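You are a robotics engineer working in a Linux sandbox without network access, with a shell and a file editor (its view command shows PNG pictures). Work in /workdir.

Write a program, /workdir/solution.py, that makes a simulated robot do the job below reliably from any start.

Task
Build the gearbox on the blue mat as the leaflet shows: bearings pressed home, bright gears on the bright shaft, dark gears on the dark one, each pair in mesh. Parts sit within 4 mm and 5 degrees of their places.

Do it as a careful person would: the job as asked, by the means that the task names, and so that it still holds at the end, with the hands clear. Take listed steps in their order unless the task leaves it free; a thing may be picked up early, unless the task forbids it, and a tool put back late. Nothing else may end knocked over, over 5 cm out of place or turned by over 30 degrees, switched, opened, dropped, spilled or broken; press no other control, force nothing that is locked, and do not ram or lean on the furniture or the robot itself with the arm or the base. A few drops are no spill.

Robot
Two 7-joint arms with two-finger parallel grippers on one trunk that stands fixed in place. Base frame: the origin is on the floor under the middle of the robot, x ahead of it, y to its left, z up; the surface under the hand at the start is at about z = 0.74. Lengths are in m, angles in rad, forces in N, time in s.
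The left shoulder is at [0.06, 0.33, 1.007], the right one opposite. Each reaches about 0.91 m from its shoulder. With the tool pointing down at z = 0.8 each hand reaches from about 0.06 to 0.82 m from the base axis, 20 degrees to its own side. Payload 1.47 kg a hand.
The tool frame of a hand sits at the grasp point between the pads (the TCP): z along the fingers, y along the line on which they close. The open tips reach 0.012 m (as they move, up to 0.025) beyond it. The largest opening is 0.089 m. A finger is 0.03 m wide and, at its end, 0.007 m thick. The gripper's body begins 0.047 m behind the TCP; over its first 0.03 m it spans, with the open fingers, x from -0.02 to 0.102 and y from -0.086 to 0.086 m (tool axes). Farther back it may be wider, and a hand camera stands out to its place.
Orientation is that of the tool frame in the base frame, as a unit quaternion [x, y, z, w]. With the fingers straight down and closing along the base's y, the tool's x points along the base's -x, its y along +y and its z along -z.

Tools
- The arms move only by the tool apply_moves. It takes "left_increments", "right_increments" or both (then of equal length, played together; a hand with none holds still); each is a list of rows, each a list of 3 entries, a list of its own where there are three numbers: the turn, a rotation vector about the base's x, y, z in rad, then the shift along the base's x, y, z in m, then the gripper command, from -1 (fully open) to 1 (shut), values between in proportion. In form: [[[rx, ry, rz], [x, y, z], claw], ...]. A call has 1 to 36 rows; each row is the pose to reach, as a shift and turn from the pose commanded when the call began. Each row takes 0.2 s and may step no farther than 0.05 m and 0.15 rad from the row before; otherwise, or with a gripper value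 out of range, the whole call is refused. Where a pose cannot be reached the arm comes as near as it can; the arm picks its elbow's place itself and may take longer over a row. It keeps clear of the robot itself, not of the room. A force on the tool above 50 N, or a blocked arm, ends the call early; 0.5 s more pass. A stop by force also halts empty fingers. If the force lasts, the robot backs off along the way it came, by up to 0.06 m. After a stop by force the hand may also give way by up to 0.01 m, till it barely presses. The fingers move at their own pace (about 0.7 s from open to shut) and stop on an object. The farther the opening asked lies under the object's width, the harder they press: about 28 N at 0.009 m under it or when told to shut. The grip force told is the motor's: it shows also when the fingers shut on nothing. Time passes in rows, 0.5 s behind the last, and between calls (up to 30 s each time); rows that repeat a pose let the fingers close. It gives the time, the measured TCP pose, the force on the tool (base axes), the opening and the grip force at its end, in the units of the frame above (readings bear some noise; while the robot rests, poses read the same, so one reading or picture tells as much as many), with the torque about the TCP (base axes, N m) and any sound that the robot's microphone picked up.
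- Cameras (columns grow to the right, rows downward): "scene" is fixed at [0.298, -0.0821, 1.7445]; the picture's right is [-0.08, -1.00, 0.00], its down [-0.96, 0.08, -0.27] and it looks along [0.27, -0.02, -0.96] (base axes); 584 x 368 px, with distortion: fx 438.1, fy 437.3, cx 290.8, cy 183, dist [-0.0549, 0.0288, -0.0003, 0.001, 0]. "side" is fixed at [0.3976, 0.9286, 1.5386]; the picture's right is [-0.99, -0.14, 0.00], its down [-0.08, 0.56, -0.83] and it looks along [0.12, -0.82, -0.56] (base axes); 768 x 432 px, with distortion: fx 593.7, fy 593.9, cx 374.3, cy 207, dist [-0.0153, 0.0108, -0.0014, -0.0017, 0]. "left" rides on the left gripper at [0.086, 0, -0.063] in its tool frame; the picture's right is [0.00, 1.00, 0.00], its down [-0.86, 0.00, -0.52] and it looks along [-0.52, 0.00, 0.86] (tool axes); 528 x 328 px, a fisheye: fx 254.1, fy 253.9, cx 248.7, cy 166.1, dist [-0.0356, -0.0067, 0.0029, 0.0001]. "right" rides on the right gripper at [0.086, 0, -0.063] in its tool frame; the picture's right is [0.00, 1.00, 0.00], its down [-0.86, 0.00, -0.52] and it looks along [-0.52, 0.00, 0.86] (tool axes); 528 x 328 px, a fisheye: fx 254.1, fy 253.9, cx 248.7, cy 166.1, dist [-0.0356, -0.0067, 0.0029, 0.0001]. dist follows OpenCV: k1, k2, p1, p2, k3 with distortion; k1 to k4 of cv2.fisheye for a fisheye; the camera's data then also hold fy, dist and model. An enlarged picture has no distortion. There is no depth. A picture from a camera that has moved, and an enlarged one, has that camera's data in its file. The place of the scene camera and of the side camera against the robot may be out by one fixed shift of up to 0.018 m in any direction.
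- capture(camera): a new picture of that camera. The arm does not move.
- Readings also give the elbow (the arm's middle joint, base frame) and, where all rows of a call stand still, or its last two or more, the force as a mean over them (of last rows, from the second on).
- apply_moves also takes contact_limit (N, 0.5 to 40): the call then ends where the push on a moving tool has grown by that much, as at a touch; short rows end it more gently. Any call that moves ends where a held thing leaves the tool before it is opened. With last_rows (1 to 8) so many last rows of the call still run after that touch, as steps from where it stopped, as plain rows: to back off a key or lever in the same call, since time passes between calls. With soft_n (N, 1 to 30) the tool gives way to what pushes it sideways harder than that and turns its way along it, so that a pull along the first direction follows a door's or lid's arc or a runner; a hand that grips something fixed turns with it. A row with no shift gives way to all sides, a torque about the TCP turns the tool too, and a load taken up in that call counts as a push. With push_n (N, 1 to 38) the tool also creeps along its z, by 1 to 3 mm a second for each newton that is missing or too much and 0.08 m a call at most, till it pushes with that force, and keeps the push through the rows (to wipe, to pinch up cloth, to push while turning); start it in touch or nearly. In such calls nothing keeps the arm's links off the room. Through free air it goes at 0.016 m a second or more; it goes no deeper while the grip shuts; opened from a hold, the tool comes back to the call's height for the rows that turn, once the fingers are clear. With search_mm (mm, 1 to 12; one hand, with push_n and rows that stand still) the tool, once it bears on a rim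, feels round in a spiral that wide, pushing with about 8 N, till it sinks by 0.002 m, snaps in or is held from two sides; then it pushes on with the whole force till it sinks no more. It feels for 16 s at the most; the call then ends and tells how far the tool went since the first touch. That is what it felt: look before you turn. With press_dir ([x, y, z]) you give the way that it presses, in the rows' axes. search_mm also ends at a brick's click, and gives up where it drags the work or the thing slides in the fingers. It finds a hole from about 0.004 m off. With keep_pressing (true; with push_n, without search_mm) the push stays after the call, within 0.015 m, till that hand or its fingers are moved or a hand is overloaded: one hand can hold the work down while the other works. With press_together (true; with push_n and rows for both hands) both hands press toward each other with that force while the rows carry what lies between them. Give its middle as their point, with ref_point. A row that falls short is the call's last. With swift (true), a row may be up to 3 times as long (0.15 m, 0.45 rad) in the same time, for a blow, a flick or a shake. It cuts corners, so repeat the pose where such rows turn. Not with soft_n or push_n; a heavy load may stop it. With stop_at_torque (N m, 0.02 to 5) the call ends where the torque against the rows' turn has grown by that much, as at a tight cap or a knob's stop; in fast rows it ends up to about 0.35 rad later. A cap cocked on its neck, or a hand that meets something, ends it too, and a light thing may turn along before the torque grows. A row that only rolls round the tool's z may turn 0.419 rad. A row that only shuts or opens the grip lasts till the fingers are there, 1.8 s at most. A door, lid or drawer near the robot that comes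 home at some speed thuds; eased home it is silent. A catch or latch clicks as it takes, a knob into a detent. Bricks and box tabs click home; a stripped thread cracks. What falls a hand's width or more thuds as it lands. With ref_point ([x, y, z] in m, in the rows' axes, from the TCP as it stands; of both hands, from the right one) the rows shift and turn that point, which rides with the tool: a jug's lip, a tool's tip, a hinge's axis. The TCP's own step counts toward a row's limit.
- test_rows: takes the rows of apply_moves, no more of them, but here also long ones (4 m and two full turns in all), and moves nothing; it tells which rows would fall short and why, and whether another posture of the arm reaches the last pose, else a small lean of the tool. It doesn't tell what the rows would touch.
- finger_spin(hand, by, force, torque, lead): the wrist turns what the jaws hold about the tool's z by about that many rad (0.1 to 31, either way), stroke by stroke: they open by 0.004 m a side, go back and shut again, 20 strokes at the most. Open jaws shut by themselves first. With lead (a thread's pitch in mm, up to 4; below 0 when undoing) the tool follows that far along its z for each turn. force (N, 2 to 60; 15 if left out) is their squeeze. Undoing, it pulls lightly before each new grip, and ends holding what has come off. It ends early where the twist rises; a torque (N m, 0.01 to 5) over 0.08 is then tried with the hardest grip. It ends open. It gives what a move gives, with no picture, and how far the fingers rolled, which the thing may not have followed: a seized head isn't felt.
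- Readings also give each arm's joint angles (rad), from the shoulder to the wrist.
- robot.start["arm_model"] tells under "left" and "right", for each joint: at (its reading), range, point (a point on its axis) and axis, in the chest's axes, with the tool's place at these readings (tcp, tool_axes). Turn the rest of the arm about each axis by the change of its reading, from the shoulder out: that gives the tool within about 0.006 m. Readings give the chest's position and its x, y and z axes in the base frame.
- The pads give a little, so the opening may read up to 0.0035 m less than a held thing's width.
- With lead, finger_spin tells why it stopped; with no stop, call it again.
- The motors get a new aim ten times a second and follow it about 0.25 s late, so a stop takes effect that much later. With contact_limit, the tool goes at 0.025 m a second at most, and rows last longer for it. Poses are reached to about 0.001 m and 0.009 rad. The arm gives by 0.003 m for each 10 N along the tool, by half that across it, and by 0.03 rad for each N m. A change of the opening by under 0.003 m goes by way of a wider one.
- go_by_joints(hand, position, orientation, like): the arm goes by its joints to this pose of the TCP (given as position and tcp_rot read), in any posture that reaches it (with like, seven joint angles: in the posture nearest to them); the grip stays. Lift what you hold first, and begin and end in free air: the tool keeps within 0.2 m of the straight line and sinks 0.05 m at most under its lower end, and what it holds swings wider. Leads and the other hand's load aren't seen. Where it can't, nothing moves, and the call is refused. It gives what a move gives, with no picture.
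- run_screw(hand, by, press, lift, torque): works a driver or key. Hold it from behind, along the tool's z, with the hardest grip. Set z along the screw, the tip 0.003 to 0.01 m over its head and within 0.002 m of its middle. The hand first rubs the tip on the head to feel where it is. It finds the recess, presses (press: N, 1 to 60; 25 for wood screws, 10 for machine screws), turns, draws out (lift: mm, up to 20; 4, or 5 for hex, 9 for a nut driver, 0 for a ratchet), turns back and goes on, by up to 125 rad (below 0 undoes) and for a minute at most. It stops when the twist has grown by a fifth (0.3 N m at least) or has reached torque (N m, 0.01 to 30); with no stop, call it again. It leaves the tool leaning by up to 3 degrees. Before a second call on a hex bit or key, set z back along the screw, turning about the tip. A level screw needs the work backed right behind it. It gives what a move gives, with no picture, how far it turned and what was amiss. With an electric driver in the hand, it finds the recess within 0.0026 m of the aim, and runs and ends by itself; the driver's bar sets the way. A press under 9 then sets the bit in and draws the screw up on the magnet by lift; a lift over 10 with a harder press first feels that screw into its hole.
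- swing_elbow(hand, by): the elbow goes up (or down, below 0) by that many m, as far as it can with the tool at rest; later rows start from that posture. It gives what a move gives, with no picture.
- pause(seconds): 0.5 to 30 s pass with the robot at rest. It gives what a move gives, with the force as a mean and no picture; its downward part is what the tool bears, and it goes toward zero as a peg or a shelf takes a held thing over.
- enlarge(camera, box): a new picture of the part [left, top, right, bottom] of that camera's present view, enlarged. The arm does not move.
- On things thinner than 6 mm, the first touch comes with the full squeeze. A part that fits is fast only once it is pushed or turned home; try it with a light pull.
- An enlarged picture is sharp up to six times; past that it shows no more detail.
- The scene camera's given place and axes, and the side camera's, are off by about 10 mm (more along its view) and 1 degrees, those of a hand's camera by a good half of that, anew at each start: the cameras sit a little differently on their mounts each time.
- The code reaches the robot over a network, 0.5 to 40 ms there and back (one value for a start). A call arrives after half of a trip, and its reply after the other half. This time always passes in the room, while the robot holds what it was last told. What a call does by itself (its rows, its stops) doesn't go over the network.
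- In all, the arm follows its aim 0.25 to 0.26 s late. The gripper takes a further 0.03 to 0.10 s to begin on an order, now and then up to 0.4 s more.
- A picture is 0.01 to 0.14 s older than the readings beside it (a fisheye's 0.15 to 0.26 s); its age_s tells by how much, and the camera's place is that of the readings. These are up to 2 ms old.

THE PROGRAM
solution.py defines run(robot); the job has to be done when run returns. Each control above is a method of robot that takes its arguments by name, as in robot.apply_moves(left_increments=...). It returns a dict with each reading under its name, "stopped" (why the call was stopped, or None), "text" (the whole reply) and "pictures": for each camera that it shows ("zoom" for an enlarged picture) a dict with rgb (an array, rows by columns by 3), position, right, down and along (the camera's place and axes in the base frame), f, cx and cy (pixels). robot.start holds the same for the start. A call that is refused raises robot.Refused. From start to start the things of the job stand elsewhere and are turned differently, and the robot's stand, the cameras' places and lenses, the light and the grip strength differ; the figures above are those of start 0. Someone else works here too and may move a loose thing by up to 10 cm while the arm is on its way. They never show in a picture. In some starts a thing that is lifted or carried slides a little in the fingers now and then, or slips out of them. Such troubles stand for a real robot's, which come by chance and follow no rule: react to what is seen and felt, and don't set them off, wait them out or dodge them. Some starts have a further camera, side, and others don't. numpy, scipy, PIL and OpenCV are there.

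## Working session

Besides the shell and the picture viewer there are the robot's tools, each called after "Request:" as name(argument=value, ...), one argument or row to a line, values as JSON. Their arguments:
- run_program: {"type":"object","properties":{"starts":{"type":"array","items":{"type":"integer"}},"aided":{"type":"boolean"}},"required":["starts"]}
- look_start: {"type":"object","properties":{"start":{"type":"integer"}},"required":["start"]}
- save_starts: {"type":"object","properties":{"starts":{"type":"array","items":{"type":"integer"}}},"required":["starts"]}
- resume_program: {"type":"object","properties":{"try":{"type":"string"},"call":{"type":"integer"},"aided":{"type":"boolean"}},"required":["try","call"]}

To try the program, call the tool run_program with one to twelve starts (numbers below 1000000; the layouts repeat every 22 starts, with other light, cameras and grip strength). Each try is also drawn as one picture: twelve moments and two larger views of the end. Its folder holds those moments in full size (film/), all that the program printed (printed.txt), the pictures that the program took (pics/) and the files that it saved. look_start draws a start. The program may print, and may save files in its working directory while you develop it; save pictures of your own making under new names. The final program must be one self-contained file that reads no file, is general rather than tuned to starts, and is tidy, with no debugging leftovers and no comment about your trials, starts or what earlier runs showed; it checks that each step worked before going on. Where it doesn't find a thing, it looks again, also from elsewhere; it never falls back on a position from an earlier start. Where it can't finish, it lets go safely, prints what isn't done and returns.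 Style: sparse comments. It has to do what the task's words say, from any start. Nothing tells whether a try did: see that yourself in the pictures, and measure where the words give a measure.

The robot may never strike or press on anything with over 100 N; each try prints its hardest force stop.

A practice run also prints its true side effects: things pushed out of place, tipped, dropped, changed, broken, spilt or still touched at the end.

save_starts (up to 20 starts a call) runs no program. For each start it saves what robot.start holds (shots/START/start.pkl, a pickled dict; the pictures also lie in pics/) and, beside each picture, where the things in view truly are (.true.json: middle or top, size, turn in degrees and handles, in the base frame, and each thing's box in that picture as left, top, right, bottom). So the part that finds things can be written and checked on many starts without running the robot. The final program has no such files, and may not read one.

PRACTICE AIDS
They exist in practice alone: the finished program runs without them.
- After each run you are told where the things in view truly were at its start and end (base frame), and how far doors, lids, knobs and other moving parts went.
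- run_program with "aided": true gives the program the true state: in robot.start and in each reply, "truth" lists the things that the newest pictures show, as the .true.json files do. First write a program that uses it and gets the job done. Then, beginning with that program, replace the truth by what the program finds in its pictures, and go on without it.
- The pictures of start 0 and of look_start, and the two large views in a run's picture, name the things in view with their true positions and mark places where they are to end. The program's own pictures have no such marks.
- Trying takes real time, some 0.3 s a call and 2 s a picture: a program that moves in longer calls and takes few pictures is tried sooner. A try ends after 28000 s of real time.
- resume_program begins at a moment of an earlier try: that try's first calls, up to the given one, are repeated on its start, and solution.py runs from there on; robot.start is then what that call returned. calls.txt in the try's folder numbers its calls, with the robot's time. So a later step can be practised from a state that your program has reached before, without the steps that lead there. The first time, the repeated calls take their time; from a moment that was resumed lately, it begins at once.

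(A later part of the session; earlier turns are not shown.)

```bash
cd /workdir && cat src/bench.py src/kin.py src/util.py hooks.py off.py build.py
```

```text
MAT_HALF, MAT_FROM_CASE = (260, 375), (106, -5.5)
LEAFLET_HALF, LEAFLET_TOP, LEAFLET_FROM_CASE = 210, (148, 257), (173, 1.5)
RACK_HALF, RACK_STEPS = 95, ((-40, 0, 10), (0, 43, 25))
RACK_HOLES = [(21.5, y, 25, 6.5) for y in (-70.5, -20.5, 24.5, 70)] + [(-22.5, y, 10, 5.7) for y in (-0.5, 48.5)]
NEIGHBOURS = ((-205, 20, 403, 22), (-205, 20, 425, 55), (-260, 260, 590, 130), (50, 260, 470, 280))  # left of the mat: x, x, y, top
RAY_STOPS = np.concatenate([np.arange(2, 130, 4), np.arange(130, 260, 15)]) * MM


def sight_lines(points, eye):
    way = (eye - points)[..., None, :]
    return points[..., None, :] + way * np.minimum(RAY_STOPS / norm(way), 1)[..., None]


def mat_outline():
    return polygon([(a * MAT_HALF[0], b * MAT_HALF[1], 0) for a, b in ((-1, -1), (-1, 1), (1, 1), (1, -1))], 10)


def leaflet_outline():
    back, top = LEAFLET_TOP
    return polygon([(0, -LEAFLET_HALF, 3), (0, LEAFLET_HALF, 3), (back, LEAFLET_HALF, top), (back, -LEAFLET_HALF, top)], 6)


def rack_outline():
    steps = [polygon([(near, -RACK_HALF, top), (near, RACK_HALF, top), (far, RACK_HALF, top), (far, -RACK_HALF, top)], 4)
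             for near, far, top in RACK_STEPS]
    return joined(steps + [circle(np.array(hole[:3]), hole[3], 16) for hole in RACK_HOLES])


class Bench:
    """What stands on the table, as far as it is known."""

    def __init__(self):
        self.shape = CaseShape()
        self.case = self.mat = self.leaflet = self.rack = None
        self.loose, self.fitted = [], []
        self.surveyed = False
        self.lifts = [0.0]  # how much higher the case has looked from close by

    def set_case(self, case):
        self.case = case
        self.mat, self.leaflet = (Frame([*case.spot(place), case.pose[3]]) for place in (MAT_FROM_CASE, LEAFLET_FROM_CASE))

    def room_gap(self, points, board=500):
        x, y, z = self.mat.local(points)
        gaps = [MAT_HALF[0] + 13 - x, y + MAT_HALF[1] + 13]
        gaps += [slab_gap(np.maximum(near - x, x - far), edge - y, z - top) for near, far, edge, top in NEIGHBOURS]
        x, y, z = self.leaflet.local(points)
        back, top = LEAFLET_TOP
        face = (z * back - (x + 3) * top) / math.hypot(back, top)
        return np.min([*gaps, slab_gap(np.max([face, -face - board, z - top - 5], 0), abs(y) - LEAFLET_HALF - 2)], 0) * MM

    def fixture_gap(self, points):
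        x, y, z = self.case.local(points)
        gaps = slab_gap(self.shape.at(x, y), np.maximum(z[..., None] - self.shape.tops, self.shape.bottoms - z[..., None])).min(-1)
        if self.rack:
            x, y, z = self.rack.local(points)
            for near, far, top in RACK_STEPS:
                gaps = np.minimum(gaps, slab_gap(np.maximum(near - x, x - far), abs(y) - RACK_HALF, z - top))
        return gaps * MM

    def footing_gap(self, points, without=None):
        """Distance from each point to the table or the nearest fixture or part, exact up to 0.06."""
        gaps = np.minimum(points[..., 2] - self.case.pose[2], 0.12)
        low = points[..., 2] < TABLE + 0.2
        near = points[low]
        if len(near):
            least, (first, last) = self.fixture_gap(near), (near.min(0), near.max(0))
            for part in self.loose + self.fitted:
                if part is not without and norm(part.centre - np.clip(part.centre, first, last)) < 0.12:
                    close = abs(near - part.centre).max(1) < 0.12
                    least[close] = np.minimum(least[close], part.gap(near[close]))
            gaps[low] = np.minimum(gaps[low], least)
        return gaps

    def solid_gap(self, points, without=None, board=10):
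        """As footing_gap, also to the walls and the leaflet, whose thickness is board."""
        return np.minimum(self.footing_gap(points, without), self.room_gap(points, board))

    def gap(self, points, without=None):
        """As solid_gap, but keeping out from behind the leaflet, and high over what has not been looked at."""
        x, y, z = np.moveaxis(points, -1, 0)
        if self.case is None:
            return np.min([z - TABLE - 0.12, y + 0.47, np.maximum(0.73 - x, z - TABLE - 0.28)], 0)
        return np.minimum(self.solid_gap(points, without, 500), 0.12 if self.surveyed else z - TABLE - 0.11)

    def hidden(self, points, eye, without=None):
        return (self.solid_gap(sight_lines(points, eye), without) < -0.0004).any(-1)

    def support(self, points):
        """Height (mm) of the level that a loose part would stand on at each place; nan where none could."""
        x, y, _ = self.case.local(points)
        inside = self.shape.at(x, y) < -2
        height = np.where(inside[..., :3].any(-1), np.nan, inside[..., 3] * UNDERSIDE)
        if self.rack:
            x, y, _ = self.rack.local(points)
            for near, _, top in RACK_STEPS:
                height[(near + 3 < x) & (x < RACK_STEPS[1][1] - 3) & (abs(y) < RACK_HALF - 3)] = top
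        height[self.room_gap(points * [1, 1, 0] + (TABLE + 0.008) * UP) < 0] = np.nan
        return height

    def rack_places(self, kind):
        return [Part(kind, self.rack.spot((x, y), top - 20), UP) for x, y, top, _ in RACK_HOLES if top > 20 and self.rack]

    def in_case(self, points):
        return self.shape.at(*self.case.local(points)[:2])[..., 1] <= 0

    def skyline(self, point):
        """The top of what stands in the case, for a point in it; else of the table."""
        if not self.in_case(point):
            return self.case.pose[2]
        return max([self.case.spot((0, 0), RIM)[2]] + [part.at(part.kind.height)[2] for part in self.fitted])

    def free_spot(self, radius, near):
        """Where there is room in front of the case, on the side of near."""
        middle = self.case.spot((-115, np.clip(self.case.local(near)[1], -120, 130)))
        cells = square_grid(middle, 0.16, 0.01).reshape(-1, 3)
        cells = cells[(self.mat.local(cells)[0] > -MAT_HALF[0] - 50) & (self.support(cells) == 0)]
        room = np.min([self.fixture_gap(cells + 0.008 * UP)] + [part.gap(cells + 0.008 * UP) for part in self.loose], 0)
        return cells[(np.minimum(room - radius, 0.04) - 0.12 * norm(cells - middle)).argmax()]

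    def rests(self, part):
        """Ways to put a part down for a better hold, each with its cost. Let go at a tilt, it settles by itself."""
        kind = part.kind
        rests = [(1.5 * kind.long, Part(kind, self.free_spot(kind.radius * MM, part.centre), UP))]
        spot = self.free_spot(max(kind.radius, kind.height / 2) * MM, part.centre)
        tilts = [(0.35, 1), (0.7, 1.5), (1.0, 2)]
        if kind.slender:
            tilts = [(0.15, 3 if kind.long else 0.6), (0.6, 7), (1.1, 6), (kind.lying_tilt, 2)]
        for (tilt, cost), way in itertools.product(tilts, heading(around(12))):
            axis = math.sin(tilt) * way + math.cos(tilt) * UP
            rest = Part(kind, spot + kind.ride(tilt) * UP - axis * kind.height / 2 * MM, axis)
            rests.append((cost + (tilt > 1.5) * norm(way - heading(-2.6)), rest))
        return rests
class Kinematics:
    """One arm's joints, from robot.start["arm_model"]; works on batches of postures."""

    def __init__(self, model, chest, chest_axes):
        self.at = np.array(model["at"])
        self.range = np.array(model["range"])
        self.axes = unit(np.array(model["axis"]) @ chest_axes)
        self.points = np.array(model["point"]) @ chest_axes + chest
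        self.tcp = np.array(model["tcp"]) @ chest_axes + chest
        self.tool = (np.array(model["tool_axes"]) @ chest_axes).T
        shoulder, elbow, wrist = self.points[[0, 3, 5]]
        z = self.tool[:, 2]
        self.upper, self.fore = norm(elbow - shoulder), norm(wrist - elbow)
        self.upper_bend = math.acos(abs(self.axes[2] @ unit(elbow - shoulder)))
        self.fore_bend = math.acos(abs(self.axes[4] @ unit(wrist - elbow)))
        self.hand = (self.tcp - wrist) @ z
        side = self.tcp - wrist - self.hand * z
        self.offset = norm(side)
        own = self._axes(wrist[None], z, unit(side)[None])[0][0]
        self.signs = np.sign((own * self.axes).sum(-1))
        self.zero = self._angles(self.axes, self.tool[:, 0])

    def _axes(self, wrist, z, radial):
        line = wrist - self.points[0]
        span = norm(line)[:, None]
        line = line / span
        cos_s = (self.upper ** 2 + span ** 2 - self.fore ** 2) / (2 * self.upper * span)
        cos_w = (self.fore ** 2 + span ** 2 - self.upper ** 2) / (2 * self.fore * span)
        at_shoulder = np.arccos(np.clip(cos_s, -1, 1)) + self.upper_bend
        at_wrist = np.arccos(np.clip(cos_w, -1, 1)) + self.fore_bend
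        out, down = (line * radial).sum(-1, keepdims=True), (line @ z)[:, None]
        ratio = np.cos(at_wrist) / np.hypot(out, down)
        pitch = np.arctan2(down, out) + np.arccos(np.clip(ratio, -1, 1))
        fore = np.cos(pitch) * radial + np.sin(pitch) * z
        below = unit(fore - (fore * line).sum(-1, keepdims=True) * line)
        upper = np.cos(at_shoulder) * line - np.sin(at_shoulder) * below
        one = np.ones_like(line)
        axes = [one * UP, unit(np.cross(UP, upper)), upper, np.cross(line, below), fore, np.cross(z, radial), one * z]
        possible = (span[:, 0] < self.upper + self.fore - 0.008) & (abs(ratio[:, 0]) < 0.995)
        return np.stack(axes, 1), possible

    @staticmethod
    def _angles(axes, tool_x):
        edge = np.ones_like(axes[..., :1, :])
        before = np.concatenate([edge * [1, 0, 0], axes[..., :-1, :]], -2)
        after = np.concatenate([axes[..., 1:, :], edge * tool_x], -2)
        return np.arctan2((np.cross(before, after) * axes).sum(-1), (before * after).sum(-1))

    def in_reach(self, positions, rotations):
        return norm(positions - self.hand * rotations[..., 2] - self.points[0]) < self.upper + self.fore + self.offset

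    def postures(self, position, rotation, swings=np.arange(-1.0, 0.81, 0.1)):
        """Elbow-up joint angles that reach a pose, and the wrist's swing for each."""
        z = rotation[:, 2]
        heading = position - self.hand * z - self.points[0]
        heading = math.atan2(heading[1], heading[0]) + swings
        radial = unit(np.cross(z, np.stack([-np.sin(heading), np.cos(heading), 0 * heading], -1)))
        axes, possible = self._axes(position - self.hand * z - self.offset * radial, z, radial)
        axes = axes[possible] * self.signs[:, None]
        axes = np.concatenate([axes, axes * np.array([1, -1, 1, 1, 1, 1, 1])[:, None]])
        middle = self.range.mean(1)
        joints = middle + wrap(self.at + self._angles(axes, rotation[:, 0]) - self.zero - middle)
        within = self.allows(joints)
        return joints[within], np.tile(swings[possible], 2)[within]

    def _chain(self, joints):
        turn, shift = np.tile(np.eye(3), (len(joints), 1, 1)), np.zeros((len(joints), 3))
        points, axes = [], []
        for axis, point, angle in zip(self.axes, self.points, (joints - self.at).T):
            points.append(turn @ point + shift)
            axes.append(turn @ axis)
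            step = turn_of(angle[:, None] * axis)
            shift = shift + np.einsum("nij,nj->ni", turn, point - step @ point)
            turn = turn @ step
        return turn @ self.tcp + shift, turn @ self.tool, np.array(points), np.array(axes)

    def forward(self, joints):
        """Tool positions and rotations, and the centres of the balls that cover the links."""
        positions, rotations, points, axes = self._chain(joints)
        shoulder, elbow, wrist, flange = points[[0, 3, 5, 6]]
        upper, hinge, fore, fork, z = (axes * self.signs[:, None, None])[2:]
        balls = [shoulder + 0.19 * upper, elbow - 0.055 * hinge, elbow + 0.04 * hinge, wrist - 0.27 * fore,
                 wrist - 0.17 * fore, wrist - 0.09 * fore + 0.045 * fork, wrist - 0.04 * fore + 0.055 * fork,
                 wrist + 0.055 * fork, wrist - 0.015 * fork, flange - 0.1 * z, flange - 0.05 * z, flange]
        return positions, rotations, np.stack(balls, 1)

    def slid(self, joints, shift, steps=4):
        """The postures after a straight move of the tool, made with the least motion of the joints."""
        for _ in range(steps):
            positions, _, points, axes = self._chain(joints)
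            jacobians = np.concatenate([np.cross(axes, positions - points), axes], -1).swapaxes(0, 1)
            joints = joints + np.append(shift / steps, np.zeros(3)) @ np.linalg.pinv(jacobians)
        return joints

    def allows(self, joints):
        return ((joints > self.range[:, 0] + 0.12) & (joints < self.range[:, 1] - 0.12)).all(1)


LINK_RADII = np.array([0.065, 0.07, 0.065, 0.06, 0.052, 0.042, 0.042, 0.044, 0.05, 0.045, 0.045, 0.047])
UP = np.array([0.0, 0.0, 1.0])
DOWN = np.diag([-1.0, 1.0, -1.0])


class Trouble(Exception):
    pass


def norm(v):
    return np.linalg.norm(v, axis=-1)


def unit(v):
    return v / (norm(v)[..., None] + 1e-12)


def wrap(angle, period=2 * math.pi):
    return (angle + period / 2) % period - period / 2


def turn_of(rotvec):
    return Rotation.from_rotvec(rotvec).as_matrix()


def heading(angle):
    return np.stack([np.cos(angle), np.sin(angle), 0 * np.asarray(angle)], -1)


def around(count):
    return np.arange(count) * (2 * math.pi / count)


def at_height(point, z):
    return np.array([point[0], point[1], z])


def hand_rotation(yaw, pitch=0.0):
    """Fingers down, the hand camera looking along yaw; pitch leans the fingers that way."""
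    return turn_of(np.multiply.outer(yaw, UP)) @ turn_of([0, -pitch, 0]) @ DOWN


def frame_of(axis):
    """A rotation that takes the vertical to axis."""
    return turn_of(unit(np.cross(UP, axis + [1e-9, 0, 0])) * math.acos(np.clip(axis[2], -1, 1)))
import builtins, pickle, traceback
_log=open('log.txt','w'); _t0=time.time(); _S={'t':0,'n':0,'pics':0}
np.set_printoptions(precision=2,suppress=True,linewidth=250)
def _short(g): return g.kind.name.replace('bright','b').replace('dark','d').replace(' gear','').replace(' ','')+('' if g.upright else '~')
def _fmt(a):
    if isinstance(a,Part): return f"{_short(a)}@{(a.centre*1e3).round(1)}"+('' if a.axis[2]>0.999 else f"ax{a.axis}")+(f" s{a.score:.2f}x{len(a.sights)}" if a.sights else '')
    if isinstance(a,Bench): return ' '.join(f"{_short(g)}({g.centre[0]*1e3:.0f},{g.centre[1]*1e3:.0f}){g.score:.2f}{'' if g.sure else '?'}" for g in a.loose)
    if isinstance(a,Stroke): return f"[c{a.cost:.1f} yaw{math.atan2(-a.rotation[1,0],-a.rotation[0,0])%6.283:.2f} p{math.asin(-a.rotation[2,0]):.2f} o{a.opening*1e3:.0f} d{a.drop*1e3:.1f}]"
    if isinstance(a,Plan): return f"{a.arm.side} c{a.cost:.1f} {_fmt(a.pick)} {_fmt(a.place)} held{(a.pick.held.foot*1e3).round()} p{pitch_of(a.pick.held):.2f} out{(a.way_out[:2]*1e3).round()} to {(a.place.target.foot*1e3).round()} t{math.acos(a.place.target.axis[2]):.2f}"
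    if isinstance(a,(float,np.floating)): return f"{a:.2f}"
    return str(a).replace('\n',' | ')
def trace(*a): builtins.print(f"{_S['t']:.0f}s #{_S['n']} p{_S['pics']}",*map(_fmt,a),file=_log,flush=True)
def print(*a): trace('PRINT',*a); builtins.print(*a)
class _Robot:
    def __init__(s,r): s._r=r; s.start=r.start; s.Refused=r.Refused
    def __getattr__(s,name):
        f=getattr(s._r,name)
        def g(**k):
            r=f(**k); _S['n']+=1; _S['t']=r.get('time',_S['t'])
            if name in('capture','enlarge'): _S['pics']+=1
            _S['truth']=r.get('truth')
            h=[l for l in r.get('text','').splitlines() if l.startswith('heard')]
            if h or (r.get('stopped') and 'contact_limit' not in k): trace('  >',name,(r.get('stopped') or '')[:110],h)
            return r
        return g
_pic=Arm.picture
def _picture(s,*a,**k):
    p=_pic(s,*a,**k); b=s.bench
    pickle.dump(dict(jpg=cv2.imencode('.png',p.rgb)[1],position=p.place,right=p.axes[0],down=p.axes[1],along=p.axes[2],f=p.focus[0],fy=p.focus[1],cx=p.centre[0]+.5,cy=p.centre[1]+.5,model='fisheye' if p.fisheye is not None else None,dist=p.fisheye,
      opening=p.opening,arm=s.side,mount=s.camera.mount,grey=s.camera.grey,frames=[f and f.pose for f in(b.case,b.mat,b.leaflet,b.rack)],loose=[(g.kind.name,g.foot,g.axis,g.sights) for g in b.loose],fitted=[(g.kind.name,g.foot,g.axis,()) for g in b.fitted],held=s.held and (s.held.kind.name,s.held.foot,s.held.axis,()),n=_S['n'],truth=_S.get('truth')),_pk); _pk.flush()
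    T=_S.get('truth'); T=T.get('things',T) if isinstance(T,dict) else T
    if T and s.held:
        try:
            c=s.load().centre; t=min(T,key=lambda t:norm(t['centre']-c))
            if 0.002<norm(t['centre']-c)<0.03: trace('  truth',t['name'],(t['centre']-c)@s.rotation*1e3,'tilt',t.get('tilt'))
        except Exception as e: trace('truth?',repr(e),str(T)[:300])
    return p
Arm.picture=_picture; _pk=open('pics.pkl','wb')
_run=run
def run(robot):
    try: _run(_Robot(robot))
    except Exception: trace('EXC',traceback.format_exc()); builtins.print(traceback.format_exc()[-600:])
    trace('END real',time.time()-_t0,'cpu',time.process_time(),'MB',__import__('resource').getrusage(0).ru_maxrss//1000)
def restore(robot,name,p,cls=None):
    """dev: a Job in the state of picture p of an earlier run"""
    f=open(f'/workdir/runs/{name}/pics.pkl','rb'); E=[pickle.load(f) for _ in range(p)]; e=E[-1]; K={k.name:k for k in KIT}
    st=pickle.load(open(f'/workdir/shots/{int(name.split("start")[1])%22}/start.pkl','rb'))
    r=_Robot(robot); r.start=dict(robot.start); r.start.setdefault('arm_model',st['arm_model'])
    for k in('chest position','chest axes'): r.start.setdefault(k,st[k])
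    r.start['pictures']={s:robot.capture(camera=s)['pictures'][s] for s in('left','right')}
    job=(cls or Job)(r); b=job.bench; mk=lambda t:Part(K[t[0]],t[1],t[2],t[3])
    b.case,b.mat,b.leaflet,b.rack=[Frame(x) for x in e['frames']]; b.loose=[mk(t) for t in e['loose']]; b.fitted=[mk(t) for t in e['fitted']]; b.surveyed=True
    for arm in(job.right,job.left):
        own=[x for x in E if x['arm']==arm.side]
        if own: arm.camera.mount,arm.camera.grey,arm.calibrated=own[-1]['mount'],own[-1]['grey'],True
        arm.opening=min(float(arm.read('grip_width')),FULL_OPENING)
    arm=getattr(job,e['arm'])
    if e['held']:
        arm.held=mk(e['held']); arm.width=2*arm.held.kind.holds[0][0]*MM; arm.opening=max(arm.width-0.01,0)
        arm.held_look=job.load_look(arm,arm.held)[0]
    job.todo=job.todo[len(b.fitted):]; job.wanted=[s.kind for s in job.todo]; job.left.parked=True
    return job
import pickle,sys,glob,json
from PIL import Image
ns=globals()
for f in ('head','util','kin','picture','case','parts','bench','sight','arm','plan','scout','job'):
    try: exec(compile(open(f'/workdir/src/{f}.py').read(),f'src/{f}.py','exec'),ns)
    except FileNotFoundError: pass
np.set_printoptions(precision=2,suppress=True,linewidth=200,legacy='1.25')
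from dev import grid
def load(n,run='016'):
    L=pickle.load(open(f'/workdir/runs/{run}_start{n}/log.pkl','rb')); M={'right':Camera(),'left':Camera()}; out={}
    for e in L: out.setdefault((e['arm'],e['tag']),[]).append(Picture(e,M[e['arm']]))
    return out,M
def cal(n):
    P,M=load(n); c=pickle.load(open(f'/workdir/tmp/cal{n}.pkl','rb')); M['right'].mount=c[0]; M['left'].mount=c[1]; case=Frame(c[2]-[0,0,.054,0])
    fl=case.lay(*circle(np.array([35,-48,FLOOR]),12))[0]
    for a in M: M[a].grey=np.median(np.concatenate([e.sample(e.smooth,e.project(fl)) for e in P[a,'case']]),0)
    return P,case
def bench_for(n,B=None):
    P,c=cal(n); B=B or Bench(); B.set_case(c); B.rack=Frame(pickle.load(open(f'/workdir/tmp/rack{n}.pkl','rb'))); B.loose=[]; B.fitted=[]; return P,B
def rgbplan(p,middle,span,step):
    px=p.project(square_grid(np.array(middle),span,step)); return (np.clip(p.sample(p.smooth,px)**2,0,255)*p.shows(px)[...,None]).astype(np.uint8)
def draw(p,pts,im=None,col=(255,0,255)):
    im=p.rgb.copy() if im is None else im
    for q in p.project(pts):
        if p.shows(q,1): im[int(round(q[1])),int(round(q[0]))]=col
    return im
def truth(n):
    T={}
    for f in glob.glob(f'/workdir/shots/{n%22}/pics/*.true.json'):
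        for t in json.load(open(f))['things']: T[t['name'],tuple(np.round(t['centre'],2))]=t
    return list(T.values())
STARTS=(0,1,9,14,15,29)
def short(g): return g.kind.name.replace('bright','b').replace('dark','d').replace(' gear','').replace(' ','')+('' if g.upright else '~')
def crop(B,p,part,txt,half=None,n=180,known=None):
    q=p.project(part.centre); s=(half or max(part.kind.height*0.6,part.kind.radius*1.5))*MM*p.focus[0]/norm(p.eye-part.centre); h=n//2; k=h/s
    im=cv2.warpAffine(p.rgb,np.array([[k,0,h-k*q[0]],[0,k,h-k*q[1]]]),(n,n),flags=cv2.INTER_CUBIC)
    sh=seen_outline(B,part,p,known); pts=vis(part,p) if sh is None else sh[0]
    for u in (p.project(pts)-q)*k+h:
        if (0<u).all() and (u<n-1).all(): im[int(round(u[1])),int(round(u[0]))]=(255,0,255)
    cv2.putText(im,txt,(2,12),0,0.4,(255,255,0)); return im
KIND={k.name:k for k in KIT}
def runpics(name):
    out=[]; f=open(f'/workdir/runs/{name}/pics.pkl','rb')
    while True:
        try: out.append(pickle.load(f))
        except Exception: return out
_B=None
def state(e):
    """bench, picture, held for a pics.pkl entry"""
    global _B
    _B=_B or Bench(); B=_B
    B.case,B.mat,B.leaflet,B.rack=[None if f is None else Frame(f) for f in e['frames']]
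    mk=lambda t: Part(KIND[t[0]],t[1],t[2],t[3])
    B.loose=[mk(t) for t in e['loose']]; B.fitted=[mk(t) for t in e['fitted']]; B.surveyed=True
    c=Camera(); c.mount,c.grey=e['mount'],e['grey']
    p=Picture(dict(e,rgb=cv2.imdecode(e['jpg'],1)),c,e['opening'])
    return B,p,(mk(e['held']) if e['held'] else None)
def vis(g,p):
    a,_,s=g.outline(p.eye); return a[s>=0]
def things(e):
    T=e.get('truth') or []; return T.get('things',T) if isinstance(T,dict) else T
def trace(*a): pass
import sys,re
parts=[open(f'/workdir/src/{f}.py').read().strip('\n') for f in ('head','util','kin','picture','case','parts','bench','sight','arm','plan','scout','job')]
s=parts[0]+'\n'+parts[1]+'\n\n\n'+'\n\n\n'.join(parts[2:])+'\n'
if 'final' in sys.argv: s=''.join(l for l in s.splitlines(True) if not l.lstrip().startswith('trace('))
else: s+='\n\n'+open('/workdir/hooks.py').read()+(open(sys.argv[1]).read() if sys.argv[1:] else '')
compile(s,'solution.py','exec'); open('/workdir/solution.py','w').write(s); print(len(s.splitlines()),'lines')
```

```bash
cd /workdir && cat src/head.py src/picture.py src/parts.py; ls runs | tail -12; ls runs/038_start2209 runs/038_start2210; tail -5 runs/038_start2209/calls.txt | cut -c1-400; tail -12 runs/038_start2210/calls.txt | cut -c1-400
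```

```text
"""Builds the gearbox on the blue mat. Lengths are in m and angles in rad unless marked mm."""
import functools
import itertools
import math
import time
from dataclasses import dataclass, replace

import cv2
import numpy as np
from scipy import ndimage
from scipy.optimize import least_squares
from scipy.spatial.transform import Rotation

MM = 0.001
TABLE = 0.74
CAMERA_PLACE = np.array([0.086, 0.0, -0.063])
CAMERA_AXES = np.array([[0.0, 1.0, 0.0], [-0.85592, 0.0, -0.51711], [-0.51711, 0.0, 0.85592]])


class Camera:
    """What is learnt about a hand camera: its mount's error (shift, turn) and how it shows grey."""

    def __init__(self):
        self.mount, self.grey = np.zeros(6), np.ones(3)


class Picture:
    def __init__(self, data, camera, opening=0.0):
        self.rgb, self.camera, self.opening = data["rgb"], camera, opening
        self.place = np.array(data["position"])
        left, _, right = np.linalg.svd([data["right"], data["down"], data["along"]])
        self.axes = left @ right
        self.focus = np.array([data["f"], data.get("fy", data["f"])])
        self.centre = np.array([data["cx"], data["cy"]]) - 0.5
        self.fisheye = data["dist"] if data.get("model") == "fisheye" else None
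        self.size = np.array(self.rgb.shape[1::-1])
        self.smooth = cv2.GaussianBlur(np.sqrt(self.rgb.astype(np.float32)), (0, 0), 0.8)

    def field(self):
        return edge_field(self.smooth)

    def crisp_field(self):
        return cv2.GaussianBlur(edge_field(self.smooth, True), (0, 0), 1.0)

    @property
    def eye(self):
        return self.place + self.camera.mount[:3] @ self.axes

    def tool(self):
        rotation = self.axes.T @ CAMERA_AXES
        return self.place - rotation @ CAMERA_PLACE, rotation

    def project(self, points):
        local = (points - self.eye) @ (self.axes.T @ turn_of(self.camera.mount[3:]))
        flat, depth = local[..., :2], local[..., 2:]
        if self.fisheye is None:
            return flat / np.maximum(depth, 1e-3) * self.focus + self.centre
        angle = np.arctan2(norm(flat)[..., None], depth)
        bent = angle * (1 + sum(k * angle ** (2 * i + 2) for i, k in enumerate(self.fisheye)))
        return unit(flat) * bent * self.focus + self.centre

    def shows(self, pixels, border=3):
        return ((pixels > border) & (pixels < self.size - 1 - border)).all(-1)

    def past_fingers(self, points):
        position, rotation = self.tool()
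        eye, local = (self.eye - position) @ rotation, (points - position) @ rotation
        clear = True
        for face in (0.015, 0.005, -0.005, -0.015):
            share = np.minimum((eye[0] - face) / np.maximum(eye[0] - local[..., :1], 1e-6), 1)
            x, y, z = np.moveaxis(eye + share * (local - eye), -1, 0)
            out = abs(y) - self.opening / 2
            beside = (out < 0) | (out > np.interp(z, [-0.05, -0.015, 0.01], [0.05, 0.019, 0.012]))
            clear &= (x > 0.016) | (z > 0.028) | (beside & (z > -0.04))
        return clear

    def sample(self, image, pixels):
        grid = pixels.astype(np.float32).reshape(-1, pixels.shape[-2], 2)
        values = cv2.remap(image, grid, None, cv2.INTER_LINEAR, borderMode=cv2.BORDER_REPLICATE)
        return values.reshape(pixels.shape[:-1] + image.shape[2:])

    def normals(self, points, tangents):
        pixels = self.project(points)
        along = unit(self.project(points + 1e-4 * tangents) - pixels)
        return pixels, along[..., ::-1] * [1, -1]

    def nearest_edges(self, points, tangents, reach):
        """For each point the strongest edge within reach (pixels) across its tangent, and its normal."""
        pixels, normals = self.normals(points, tangents)
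        steps = np.arange(-reach - 1, reach + 1.1, 0.5)
        strip = self.sample(self.smooth, pixels[:, None] + steps[:, None] * normals[:, None])
        slope = norm(ndimage.gaussian_filter1d(strip, 1.2, axis=1, order=1, mode="nearest"))
        peaks = (slope[:, 1:-1] > slope[:, :-2]) & (slope[:, 1:-1] >= slope[:, 2:])
        best = (peaks * slope[:, 1:-1] / (1 + (steps[1:-1] / reach * 2) ** 2)).argmax(1)
        before, top, after = (slope[np.arange(len(best)), best + i] for i in range(3))
        offsets = steps[best + 1] + 0.25 * (before - after) / np.minimum(before - 2 * top + after, -1e-9)
        found = peaks.any(1) & (top > 0.03) & self.shows(pixels, reach + 2)
        return pixels + offsets[:, None] * normals, normals, found

    def edge_support(self, points, tangents, width=None, crisp=False):
        """For each point, from -1 to 1: how well there is an edge along its tangent, peaking within width if given."""
        pixels, normals = self.normals(points, tangents)
        support = (self.sample(self.crisp_field if crisp else self.field, pixels) * doubled(normals)).sum(-1)
        if width is None:
            return support
        stride = normals * np.maximum(width * self.focus[0] / norm(points - self.eye), 0.8)[..., None]
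        colours = np.array([self.sample(self.smooth, pixels + step * stride) for step in np.arange(-2.5, 3)])
        slopes = (np.diff(colours, axis=0) ** 2).sum(-1)
        return support * np.maximum(slopes[2], 0.5 * slopes[1:4].max(0)) / (slopes.max(0) + 1e-6)

    def colour(self, points):
        return np.median(self.sample(self.smooth, self.project(points)), 0) / self.camera.grey

    def plan_edges(self, cells, crisp=False):
        """The edge field of the picture laid on a grid of points."""
        pixels = self.project(cells)
        return edge_field(self.sample(self.smooth, pixels), crisp) * self.shows(pixels)[..., None]

    def middle(self):
        ray = np.append((self.size / 2 - self.centre) / self.focus, 1) @ self.axes
        return self.eye + ray * (TABLE - self.eye[2]) / ray[2]


def doubled(directions):
    x, y = directions[..., 0], directions[..., 1]
    return np.stack([x * x - y * y, 2 * x * y], -1)


def edge_field(image, crisp=False):
    """Edge directions as doubled angles, saturating at weak contrast; if crisp, without shading and shadows."""
    dx, dy = (cv2.Sobel(image, cv2.CV_32F, *order, scale=1 / 8) for order in ((1, 0), (0, 1)))
    xx, yy, xy = ((a * b) @ np.ones(3, np.float32) for a, b in ((dx, dx), (dy, dy), (dx, dy)))
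    floor = 0.2 ** 2
    if crisp:
        slope = np.sqrt(xx + yy)
        ridge = np.maximum(slope - cv2.GaussianBlur(slope, (0, 0), 2.0), 0)
        floor = (0.06 * slope / (ridge + 1e-4)) ** 2 + 1e-6
    return np.dstack([xx - yy, 2 * xy]) / (xx + yy + floor)[..., None]


def match(field, points, tangents, step):
    """Mean edge support of a flat outline, for its origin at each cell of a plan's edge field."""
    cells = np.round(points[:, :2] / step).astype(int)
    half = abs(cells).max()
    kernel = np.zeros((2 * half + 1, 2 * half + 1, 2), np.float32)
    np.add.at(kernel, tuple((cells + half).T), doubled(tangents[:, :2] * [1, -1]) / len(points))
    return sum(cv2.filter2D(field[..., i], -1, kernel[..., i], borderType=cv2.BORDER_CONSTANT) for i in range(2))


def square_grid(middle, span, step):
    offsets = np.arange(-span, span, step)
    return middle + np.stack(np.meshgrid(offsets, offsets, 0, indexing="ij"), -1)[:, :, 0]


def circle(centre, radius, count=32):
    angles = around(count)
    return centre + radius * heading(angles), heading(angles + math.pi / 2)


def segment(begin, end, count):
    return np.linspace(begin, end, count + 2)[1:-1], np.tile(unit(np.subtract(end, begin)), (count, 1))


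def polygon(corners, spacing):
    corners = np.array(corners, float)
    return joined([segment(a, b, int(norm(b - a) / spacing)) for a, b in zip(corners, np.roll(corners, -1, 0))])


def joined(pieces):
    return tuple(np.concatenate(column) for column in zip(*pieces))


def fit_edges(pictures, outline, guess, spread, reaches):
    """Adjusts values so that outline(values, picture) -> points, tangents lies on the pictures' edges."""
    values = guess
    for reach in reaches:
        edges = [picture.nearest_edges(*outline(values, picture), reach) for picture in pictures]

        def misfit(trial):
            gaps = [((picture.project(outline(trial, picture)[0]) - pixels) * normals).sum(1)[found]
                    for picture, (pixels, normals, found) in zip(pictures, edges)]
            return np.concatenate([softened(np.concatenate(gaps) / (0.15 * reach)), (trial - guess) / spread])

        values = least_squares(misfit, values, x_scale=spread, max_nfev=8).x
    return values


def softened(residuals):
    return np.sign(residuals) * np.sqrt(np.log1p(residuals ** 2))
@dataclass(frozen=True)
class Kind:
    """A turned part, in mm."""
    name: str
    stack: tuple  # (radius, top) of its cylinders from the foot up
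    marks: tuple  # (radius, height) of its round edges, the one to look for first
    colour: str
    paint: tuple  # (radius, height) of circles of that colour; a third one lies just outside it
    holds: tuple  # (radius, height of the finger tips) of the ways to hold it, the best first
    teeth: int = 0
    details: tuple = ()  # more edges, seen only from close by

    @property
    def height(self):
        return self.stack[-1][1]

    @property
    def radius(self):
        return max(self.stack)[0]

    @property
    def slender(self):
        return self.height > 1.9 * self.radius

    @property
    def long(self):
        """The others are alike at both ends."""
        return self.height > 40

    @property
    def lying_tilt(self):
        return math.pi / 2 + (2.5 / (self.height - 23) if (9, 23) in self.stack else 0)

    def cylinders(self):
        return [(radius, low, top) for (radius, top), low in zip(self.stack, [0] + [top for _, top in self.stack])]

    def ride(self, tilt):
        """The height of its centre when it touches a table at that tilt."""
        return max(radius * math.sin(tilt) + (self.height / 2 - end) * math.cos(tilt)
                   for radius, *ends in self.cylinders() for end in ends) * MM


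def band(inner, outer, level):
    return (0.7 * inner + 0.3 * outer, level), (0.3 * inner + 0.7 * outer, level), (outer + 1.4, level)


def gear(name, teeth, colour, hub, ring):
    tip = 0.9 * teeth + 1.8
    return Kind(name, ((hub, 2), (tip, 10), (hub, 12)), ((ring, 10.1), (hub, 10.1), (6.8, 11.5)), colour,
                band(hub, ring, 10.1), ((tip - 0.2, 2.5), (tip - 0.2, 4), (tip - 0.2, 5.5)), teeth)


def shaft(name, stub, length, colour):
    return Kind(name, ((6, stub), (9, 23), (6.5, length)), ((4.6, length), (6.5, length - 2.3), (9, 23), (9, stub), (5.2, 0.5)), colour,
                ((2.5, length),), ((6.5, length - 24), (6.5, length - 14)))


BEARING = Kind("bearing", ((14, 10),), ((11.75, 9.3), (8.1, 9.6), (13.8, 9.7), (6.1, 9.4)), "seal", band(8.2, 11.75, 9.3),
               ((14, 4.5), (14, 5.5)))
COLLAR = Kind("collar", ((11, 9),), ((11, 8.3), (6.6, 8.3)), "gold", band(6.6, 11, 9), ((11, 2.5), (11, 4.5)),
              details=((10.35, 9), (7.3, 9)))
DOWEL = Kind("dowel", ((5, 20),), ((5, 19.15), (3.15, 19.15), (5, 0.6)), "steel", ((4.1, 19.7),), ((5, 11), (5, 14)),
             details=((4.3, 20), (3.85, 20)))
DRUM = Kind("shift drum", ((6, 16), (16, 70), (7, 84)), ((16, 69.3), (6.2, 84), (16, 16.7), (5.6, 0.3)), "steel", ((3, 84), (13.5, 70)),
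            ((16, 51), (16, 60), (7, 73)), details=((15.3, 70), (7, 83.2)))
BRIGHT_SHAFT, DARK_SHAFT = shaft("bright shaft", 20, 102, "steel"), shaft("dark shaft", 20, 92, "dark")
SPINDLE = shaft("spindle", 16, 62, "gold")
PINION = replace(gear("kick pinion", 22, "gold", 9.9, 15.4), paint=band(6.6, 9.4, 12))
BRIGHT_GEARS = (replace(gear("bright red gear", 13, "seal", 9, 9), marks=((8.85, 12), (7.35, 12), (6.6, 11.3)), paint=band(7.35, 8.85, 12)),
                gear("bright yellow gear", 17, "gold", 9.3, 12.8), gear("bright green gear", 20, "green", 9.3, 14.75),
                gear("bright blue gear", 23, "blue", 10.4, 15.8))
DARK_GEARS = (gear("dark red gear", 31, "red", 14.4, 20), gear("dark yellow gear", 27, "gold", 12.4, 18),
              gear("dark green gear", 24, "green", 10.9, 16.45), gear("dark blue gear", 21, "blue", 9.3, 14.9))
SIGHT_STEP = math.radians(5)
KIT = [BEARING, COLLAR, DOWEL] * 2 + [DRUM, BRIGHT_SHAFT, DARK_SHAFT, SPINDLE, PINION, *BRIGHT_GEARS, *DARK_GEARS]


def slab_gap(*beyond):
    """Distance to a solid, from how far a point lies beyond each of its square-set faces."""
    return np.sqrt(sum(np.maximum(v, 0) ** 2 for v in beyond)) + np.minimum(functools.reduce(np.maximum, beyond), 0)


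@dataclass(eq=False)
class Part:
    kind: Kind
    foot: np.ndarray
    axis: np.ndarray
    sights: tuple = ()

    @property
    def score(self):
        return np.mean([score for score, _ in self.sights])

    @property
    def sure(self):
        enough = 1 if not self.kind.slender and self.score > 0.45 else 2
        return not self.upright or (len(self.sights) >= enough and self.score > 0.33)

    @property
    def upright(self):
        return self.axis[2] > 0.8

    @property
    def centre(self):
        return self.at(self.kind.height / 2)

    def at(self, height):
        return self.foot + height * MM * self.axis

    def moved(self, shift, turn=(0, 0, 0)):
        axis = turn_of(turn) @ self.axis
        return replace(self, foot=self.centre + shift - axis * self.kind.height / 2 * MM, axis=axis)

    def carried(self, position, rotation):
        return Part(self.kind, position + rotation @ self.foot, rotation @ self.axis)

    def relative(self, position, rotation):
        return Part(self.kind, (self.foot - position) @ rotation, self.axis @ rotation)

    def differs(self, other):
        return norm(self.centre - other.centre) > 0.0015 or norm(self.axis - other.axis) > (0.02 if self.kind.long else 0.04)

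    def gap(self, points):
        offset = (points - self.foot) / MM
        along = offset @ self.axis
        out = np.sqrt(np.maximum((offset ** 2).sum(-1) - along ** 2, 0))
        gaps = [slab_gap(out - radius, abs(along - (low + top) / 2) - (top - low) / 2) for radius, low, top in self.kind.cylinders()]
        return np.min(gaps, 0) * MM

    def ring(self, radius, height, count=32):
        axes, (points, tangents) = frame_of(self.axis).T, circle(height * UP, radius, count)
        return self.foot + points @ axes * MM, tangents @ axes

    def balls(self):
        if not self.kind.slender:
            rim = self.ring(self.kind.radius - 5, self.kind.height / 2, 12)[0]
            return np.column_stack([rim, np.full(12, self.kind.height / 2 * MM)])
        return np.array([(*self.at(height), radius * MM) for radius, low, top in self.kind.cylinders()
                         for height in np.arange(low + min(radius, (top - low) / 2), top, radius)])

    def flipped(self):
        return replace(self, foot=self.at(self.kind.height), axis=-self.axis)

    def skin(self):
        return np.concatenate([self.ring(radius, height, 16)[0] for radius, low, top in self.kind.cylinders()
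                               for height in np.linspace(low, top, 2 + int(top - low) // 8)])

    def outline(self, eye, close=False):
        """Its edges' points, tangents and sides as in edge_pattern; also for a batch of poses."""
        points, tangents, sides = edge_pattern(self.kind, close)
        across = unit(np.cross(self.axis, eye - self.centre + 1e-6))
        axes = np.stack(np.broadcast_arrays(np.cross(across, self.axis), across, self.axis), -2)
        points = self.foot[..., None, :] + points @ axes * MM
        angles = np.arccos(np.clip((unit(eye - points) * self.axis[..., None, :]).sum(-1), -1, 1))
        return points, tangents @ axes, sides[np.round(angles / SIGHT_STEP).astype(int), np.arange(sides.shape[1])]


@functools.lru_cache(maxsize=None)
def edge_pattern(kind, close):
    """A kind's edges, x toward the eye; and at each angle of sight the side (0 to 3) of its image that each bounds, -1 if hidden."""
    marks = [(*mark, 0) for mark in kind.marks] + [(*mark, 0 if close else 0.77) for mark in kind.details]
    marks += [(radius, kind.height - height, 0.77) for radius, height, _ in marks if not kind.long]
    pieces = [(*circle(height * UP, radius), np.full(32, least)) for radius, height, least in marks]
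    for (radius, low, top), side in itertools.product(kind.cylinders(), (-1, 1)):
        count = int(top - low) // (2 if kind.long else 1)
        least = np.resize([0.1, 0.6, 0.35, 0.85] if kind.slender else [0.77], count)
        pieces.append((*segment([0, side * radius, low], [0, side * radius, top], count), least))
    points, tangents, least = joined(pieces)
    sides, solid, offsets = [], Part(kind, np.zeros(3), UP), points - kind.height / 2 * UP
    for angle in np.arange(0, math.pi + SIGHT_STEP / 2, SIGHT_STEP):
        sight, upward = np.array([math.sin(angle), 0, math.cos(angle)]), np.array([-math.cos(angle), 0, math.sin(angle)])
        shown = solid.gap((points[:, None] + np.arange(2, 90, 3)[:, None] * sight) * MM).min(1) > -0.0004
        shown &= (math.sin(min(angle, math.pi / 2)) >= least) & ((abs(tangents @ sight) < 0.78) | (tangents[:, 2] > 0.5))
        side = np.where(abs(tangents @ upward) > abs(tangents[:, 1]), offsets[:, 1] > 0, 2 + (offsets @ upward > 0))
        sides.append(np.where(shown, side, -1))
    return points, tangents, np.array(sides)
037_start1103
037_start1106
037_start1107
037_start1108
037_start1118
038_start2200
038_start2204
038_start2205
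038_start2209
038_start2210
038_start2211
038_start2212
runs/038_start2209:
calls.txt
film
film.png
pics
printed.txt
solution.py

runs/038_start2210:
calls.txt
film
film.png
pics
printed.txt
solution.py
651 1143.7 s go_by_joints
652 1144.0 s enlarge
653 1146.0 s go_by_joints
654 1146.3 s enlarge
655 1149.6 s go_by_joints
456 776.2 s go_by_joints
457 777.7 s go_by_joints
458 779.2 s go_by_joints
459 779.5 s enlarge
460 780.7 s apply_moves
461 781.0 s enlarge
462 784.3 s apply_moves
463 785.2 s apply_moves
464 788.4 s apply_moves
465 788.7 s enlarge
466 790.9 s apply_moves
467 824.6 s go_by_joints
```

```bash
cd /workdir && cat src/case.py | sed -n 60,141p; ls runs/038_start2209/pics | head -30; ls runs/038_start2209/pics | tail -6; ls runs/038_start2210/pics | tail -6; cat runs/038_start2209/printed.txt | uniq -c; cat runs/038_start2210/printed.txt | uniq -c; ls -d runs/*_start9 runs/*_start10 runs/*_start11
```

```text
            cells = np.round((corners[:, ::-1] + self.HALF) / self.STEP * 16).astype(np.int32)
            return cv2.fillPoly(np.zeros(x.shape, np.uint8), [cells], 1, shift=4) > 0

        body = inside(chamber_corners(6.5)) | disc(CRANK, 45.3) | ((abs(x - 5.7) < 30.5) & (abs(y - 100) < 18.5))
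        body |= np.any([disc(hole, 7.3) for hole in BOLT_HOLES] + [disc(hole, 10.4) for hole in DOWEL_HOLES], 0)
        body = self.signed(self.signed(body) < 10) < -10
        bars = np.any([(abs(x - 10) < 84) & (abs(y - at) < 17.5) for at in CLAMPS], 0)
        bolts = np.any([disc((end, at), 9.5) for at in CLAMPS for end in (-62, 85.5)], 0)
        layers = body & ~inside(chamber_corners()) & ~disc(CRANK, 38.7), body, bolts, bars
        self.distances = np.dstack([self.signed(layer) for layer in layers]).astype(np.float32)
        self.tops, self.bottoms = np.array([RIM, FLOOR, 27, UNDERSIDE]), np.array([UNDERSIDE, UNDERSIDE, 0, -9])

    def signed(self, mask):
        return (ndimage.distance_transform_edt(~mask) - ndimage.distance_transform_edt(mask) + mask - 0.5) * self.STEP

    def at(self, x, y):
        last = len(self.distances) - 1
        return self.distances[tuple(np.clip(np.round((v + self.HALF) / self.STEP), 0, last).astype(int) for v in (x, y))]


def locate(pictures, outline, middle, span, step, yaws):
    """The best fit of an outline (mm, on few levels) within span of middle: its score and frame."""
    points, tangents = outline
    cells, best = square_grid(middle[:3], span, step), (-1, None)
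    fields = {level: cv2.GaussianBlur(sum(each.plan_edges(cells + level * MM * UP) for each in pictures), (0, 0), 1.0)
              for level in set(points[:, 2])}
    for yaw in yaws:
        turn, score = turn_of(yaw * UP), 0
        for level, field in fields.items():
            on = points[:, 2] == level
            score = score + match(field, points[on] @ turn.T * MM, tangents[on] @ turn.T, step) * on.mean()
        cell = np.unravel_index(score.argmax(), score.shape)
        if score[cell] > best[0]:
            best = score[cell], Frame([*cells[cell], yaw])
    return best


def settle(pictures, outline, frame, reaches):
    """The frame moved and turned on the table till its outline lies on the pictures' edges."""
    def moved(change):
        return Frame(frame.pose + np.insert(change, 2, 0))

    return moved(fit_edges(pictures, lambda change, _: moved(change).lay(*outline), np.zeros(3), np.array([0.02, 0.02, 0.1]), reaches))


def hole_pixel(picture, points, tangents):
    shifts = square_grid(0, 0.004, 0.0004).reshape(-1, 1, 3)
    guess = shifts[picture.edge_support(points + shifts, tangents).mean(1).argmax(), 0]
    outward = unit(points - points.mean(0))
    x, y, _ = fit_edges([picture], lambda v, _: (points + v * [1, 1, 0] + v[2] * outward, tangents), guess, np.full(3, 0.003), (3, 2))
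    pixel = picture.project(points.mean(0) + [x, y, 0])
    return pixel if picture.shows(pixel, 16) else pixel * np.nan


def calibrate(pictures, case):
    """Fits a hand camera's mount to pictures of the rim's holes. Gives the case, and how many holes fit in each."""
    camera, poses = pictures[0].camera, [(picture.place, picture.axes) for picture in pictures]
    guess = np.concatenate([np.zeros(6), case.pose, np.zeros(6 * len(pictures))])
    spread = np.array([0.006] * 3 + [0.012] * 3 + [0.02, 0.02, 0.001, 0.1] + ([0.0003] * 3 + [0.001] * 3) * len(pictures))
    centres = np.array([(x, y, RIM) for x, y, _ in RIM_HOLES])
    sights = []
    for picture in pictures:
        seen = locate([picture], rim_outline(), case.pose, 0.16, 0.001, case.pose[3] + np.arange(-0.07, 0.08, 0.02))[1]
        sights.append([hole_pixel(picture, *seen.lay(*hole)) for hole in rim_holes()])

    def gaps(values):
        camera.mount = values[:6]
        for picture, (place, axes), error in zip(pictures, poses, values[10:].reshape(-1, 6)):
            picture.place, picture.axes = place + error[:3], axes @ turn_of(error[3:])
        points = Frame(values[6:10]).lay(centres, centres)[0]
        return np.array([picture.project(points) for picture in pictures]) - sights

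    def misfit(values, scale):
        return np.concatenate([softened(np.nan_to_num(gaps(values)).ravel() / scale), (values - guess) / spread])

    values = guess
    for scale in (20, 2, 0.25):
        values = least_squares(misfit, values, x_scale=spread, args=[scale]).x
    case = Frame(values[6:10])
    floor = case.lay(*circle(np.array([35, -48, FLOOR]), 12))[0]
    camera.grey = np.median(np.concatenate([each.sample(each.smooth, each.project(floor)) for each in pictures]), 0)
    return case, (norm(gaps(values)) < 0.7).sum(1)
000_left.json
000_left.png
000_right.json
000_right.png
000_scene.json
000_scene.png
000_side.json
000_side.png
005_right.json
005_right.png
007_right.json
007_right.png
010_zoom.json
010_zoom.png
012_zoom.json
012_zoom.png
015_zoom.json
015_zoom.png
018_zoom.json
018_zoom.png
020_zoom.json
020_zoom.png
024_zoom.json
024_zoom.png
026_zoom.json
026_zoom.png
031_zoom.json
031_zoom.png
034_zoom.json
034_zoom.png
702_zoom.json
702_zoom.png
704_zoom.json
704_zoom.png
706_zoom.json
706_zoom.png
505_zoom.json
505_zoom.png
507_zoom.json
507_zoom.png
511_zoom.json
511_zoom.png
      1 The bearing: it is not where it was seen.
      1 The dark yellow gear: the right arm was stopped on its way: stopped (right hand): the held thing left the tool; the commanded pose is now the measured one.
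     18 The dowel: no clear way for the right arm.
      1 Stopped: the dowel could not be fitted. Not fitted: dowel.
     18 The collar: no clear way for the right arm.
      1 Stopped: the collar could not be fitted. Not fitted: collar, shift drum, dowel, dowel.
runs/015_start9
runs/016_start9
runs/026_start9
runs/027_start10
runs/027_start11
runs/033_start10
runs/033_start11
runs/034_start10
runs/034_start11
runs/035_start10
runs/036_start11
```

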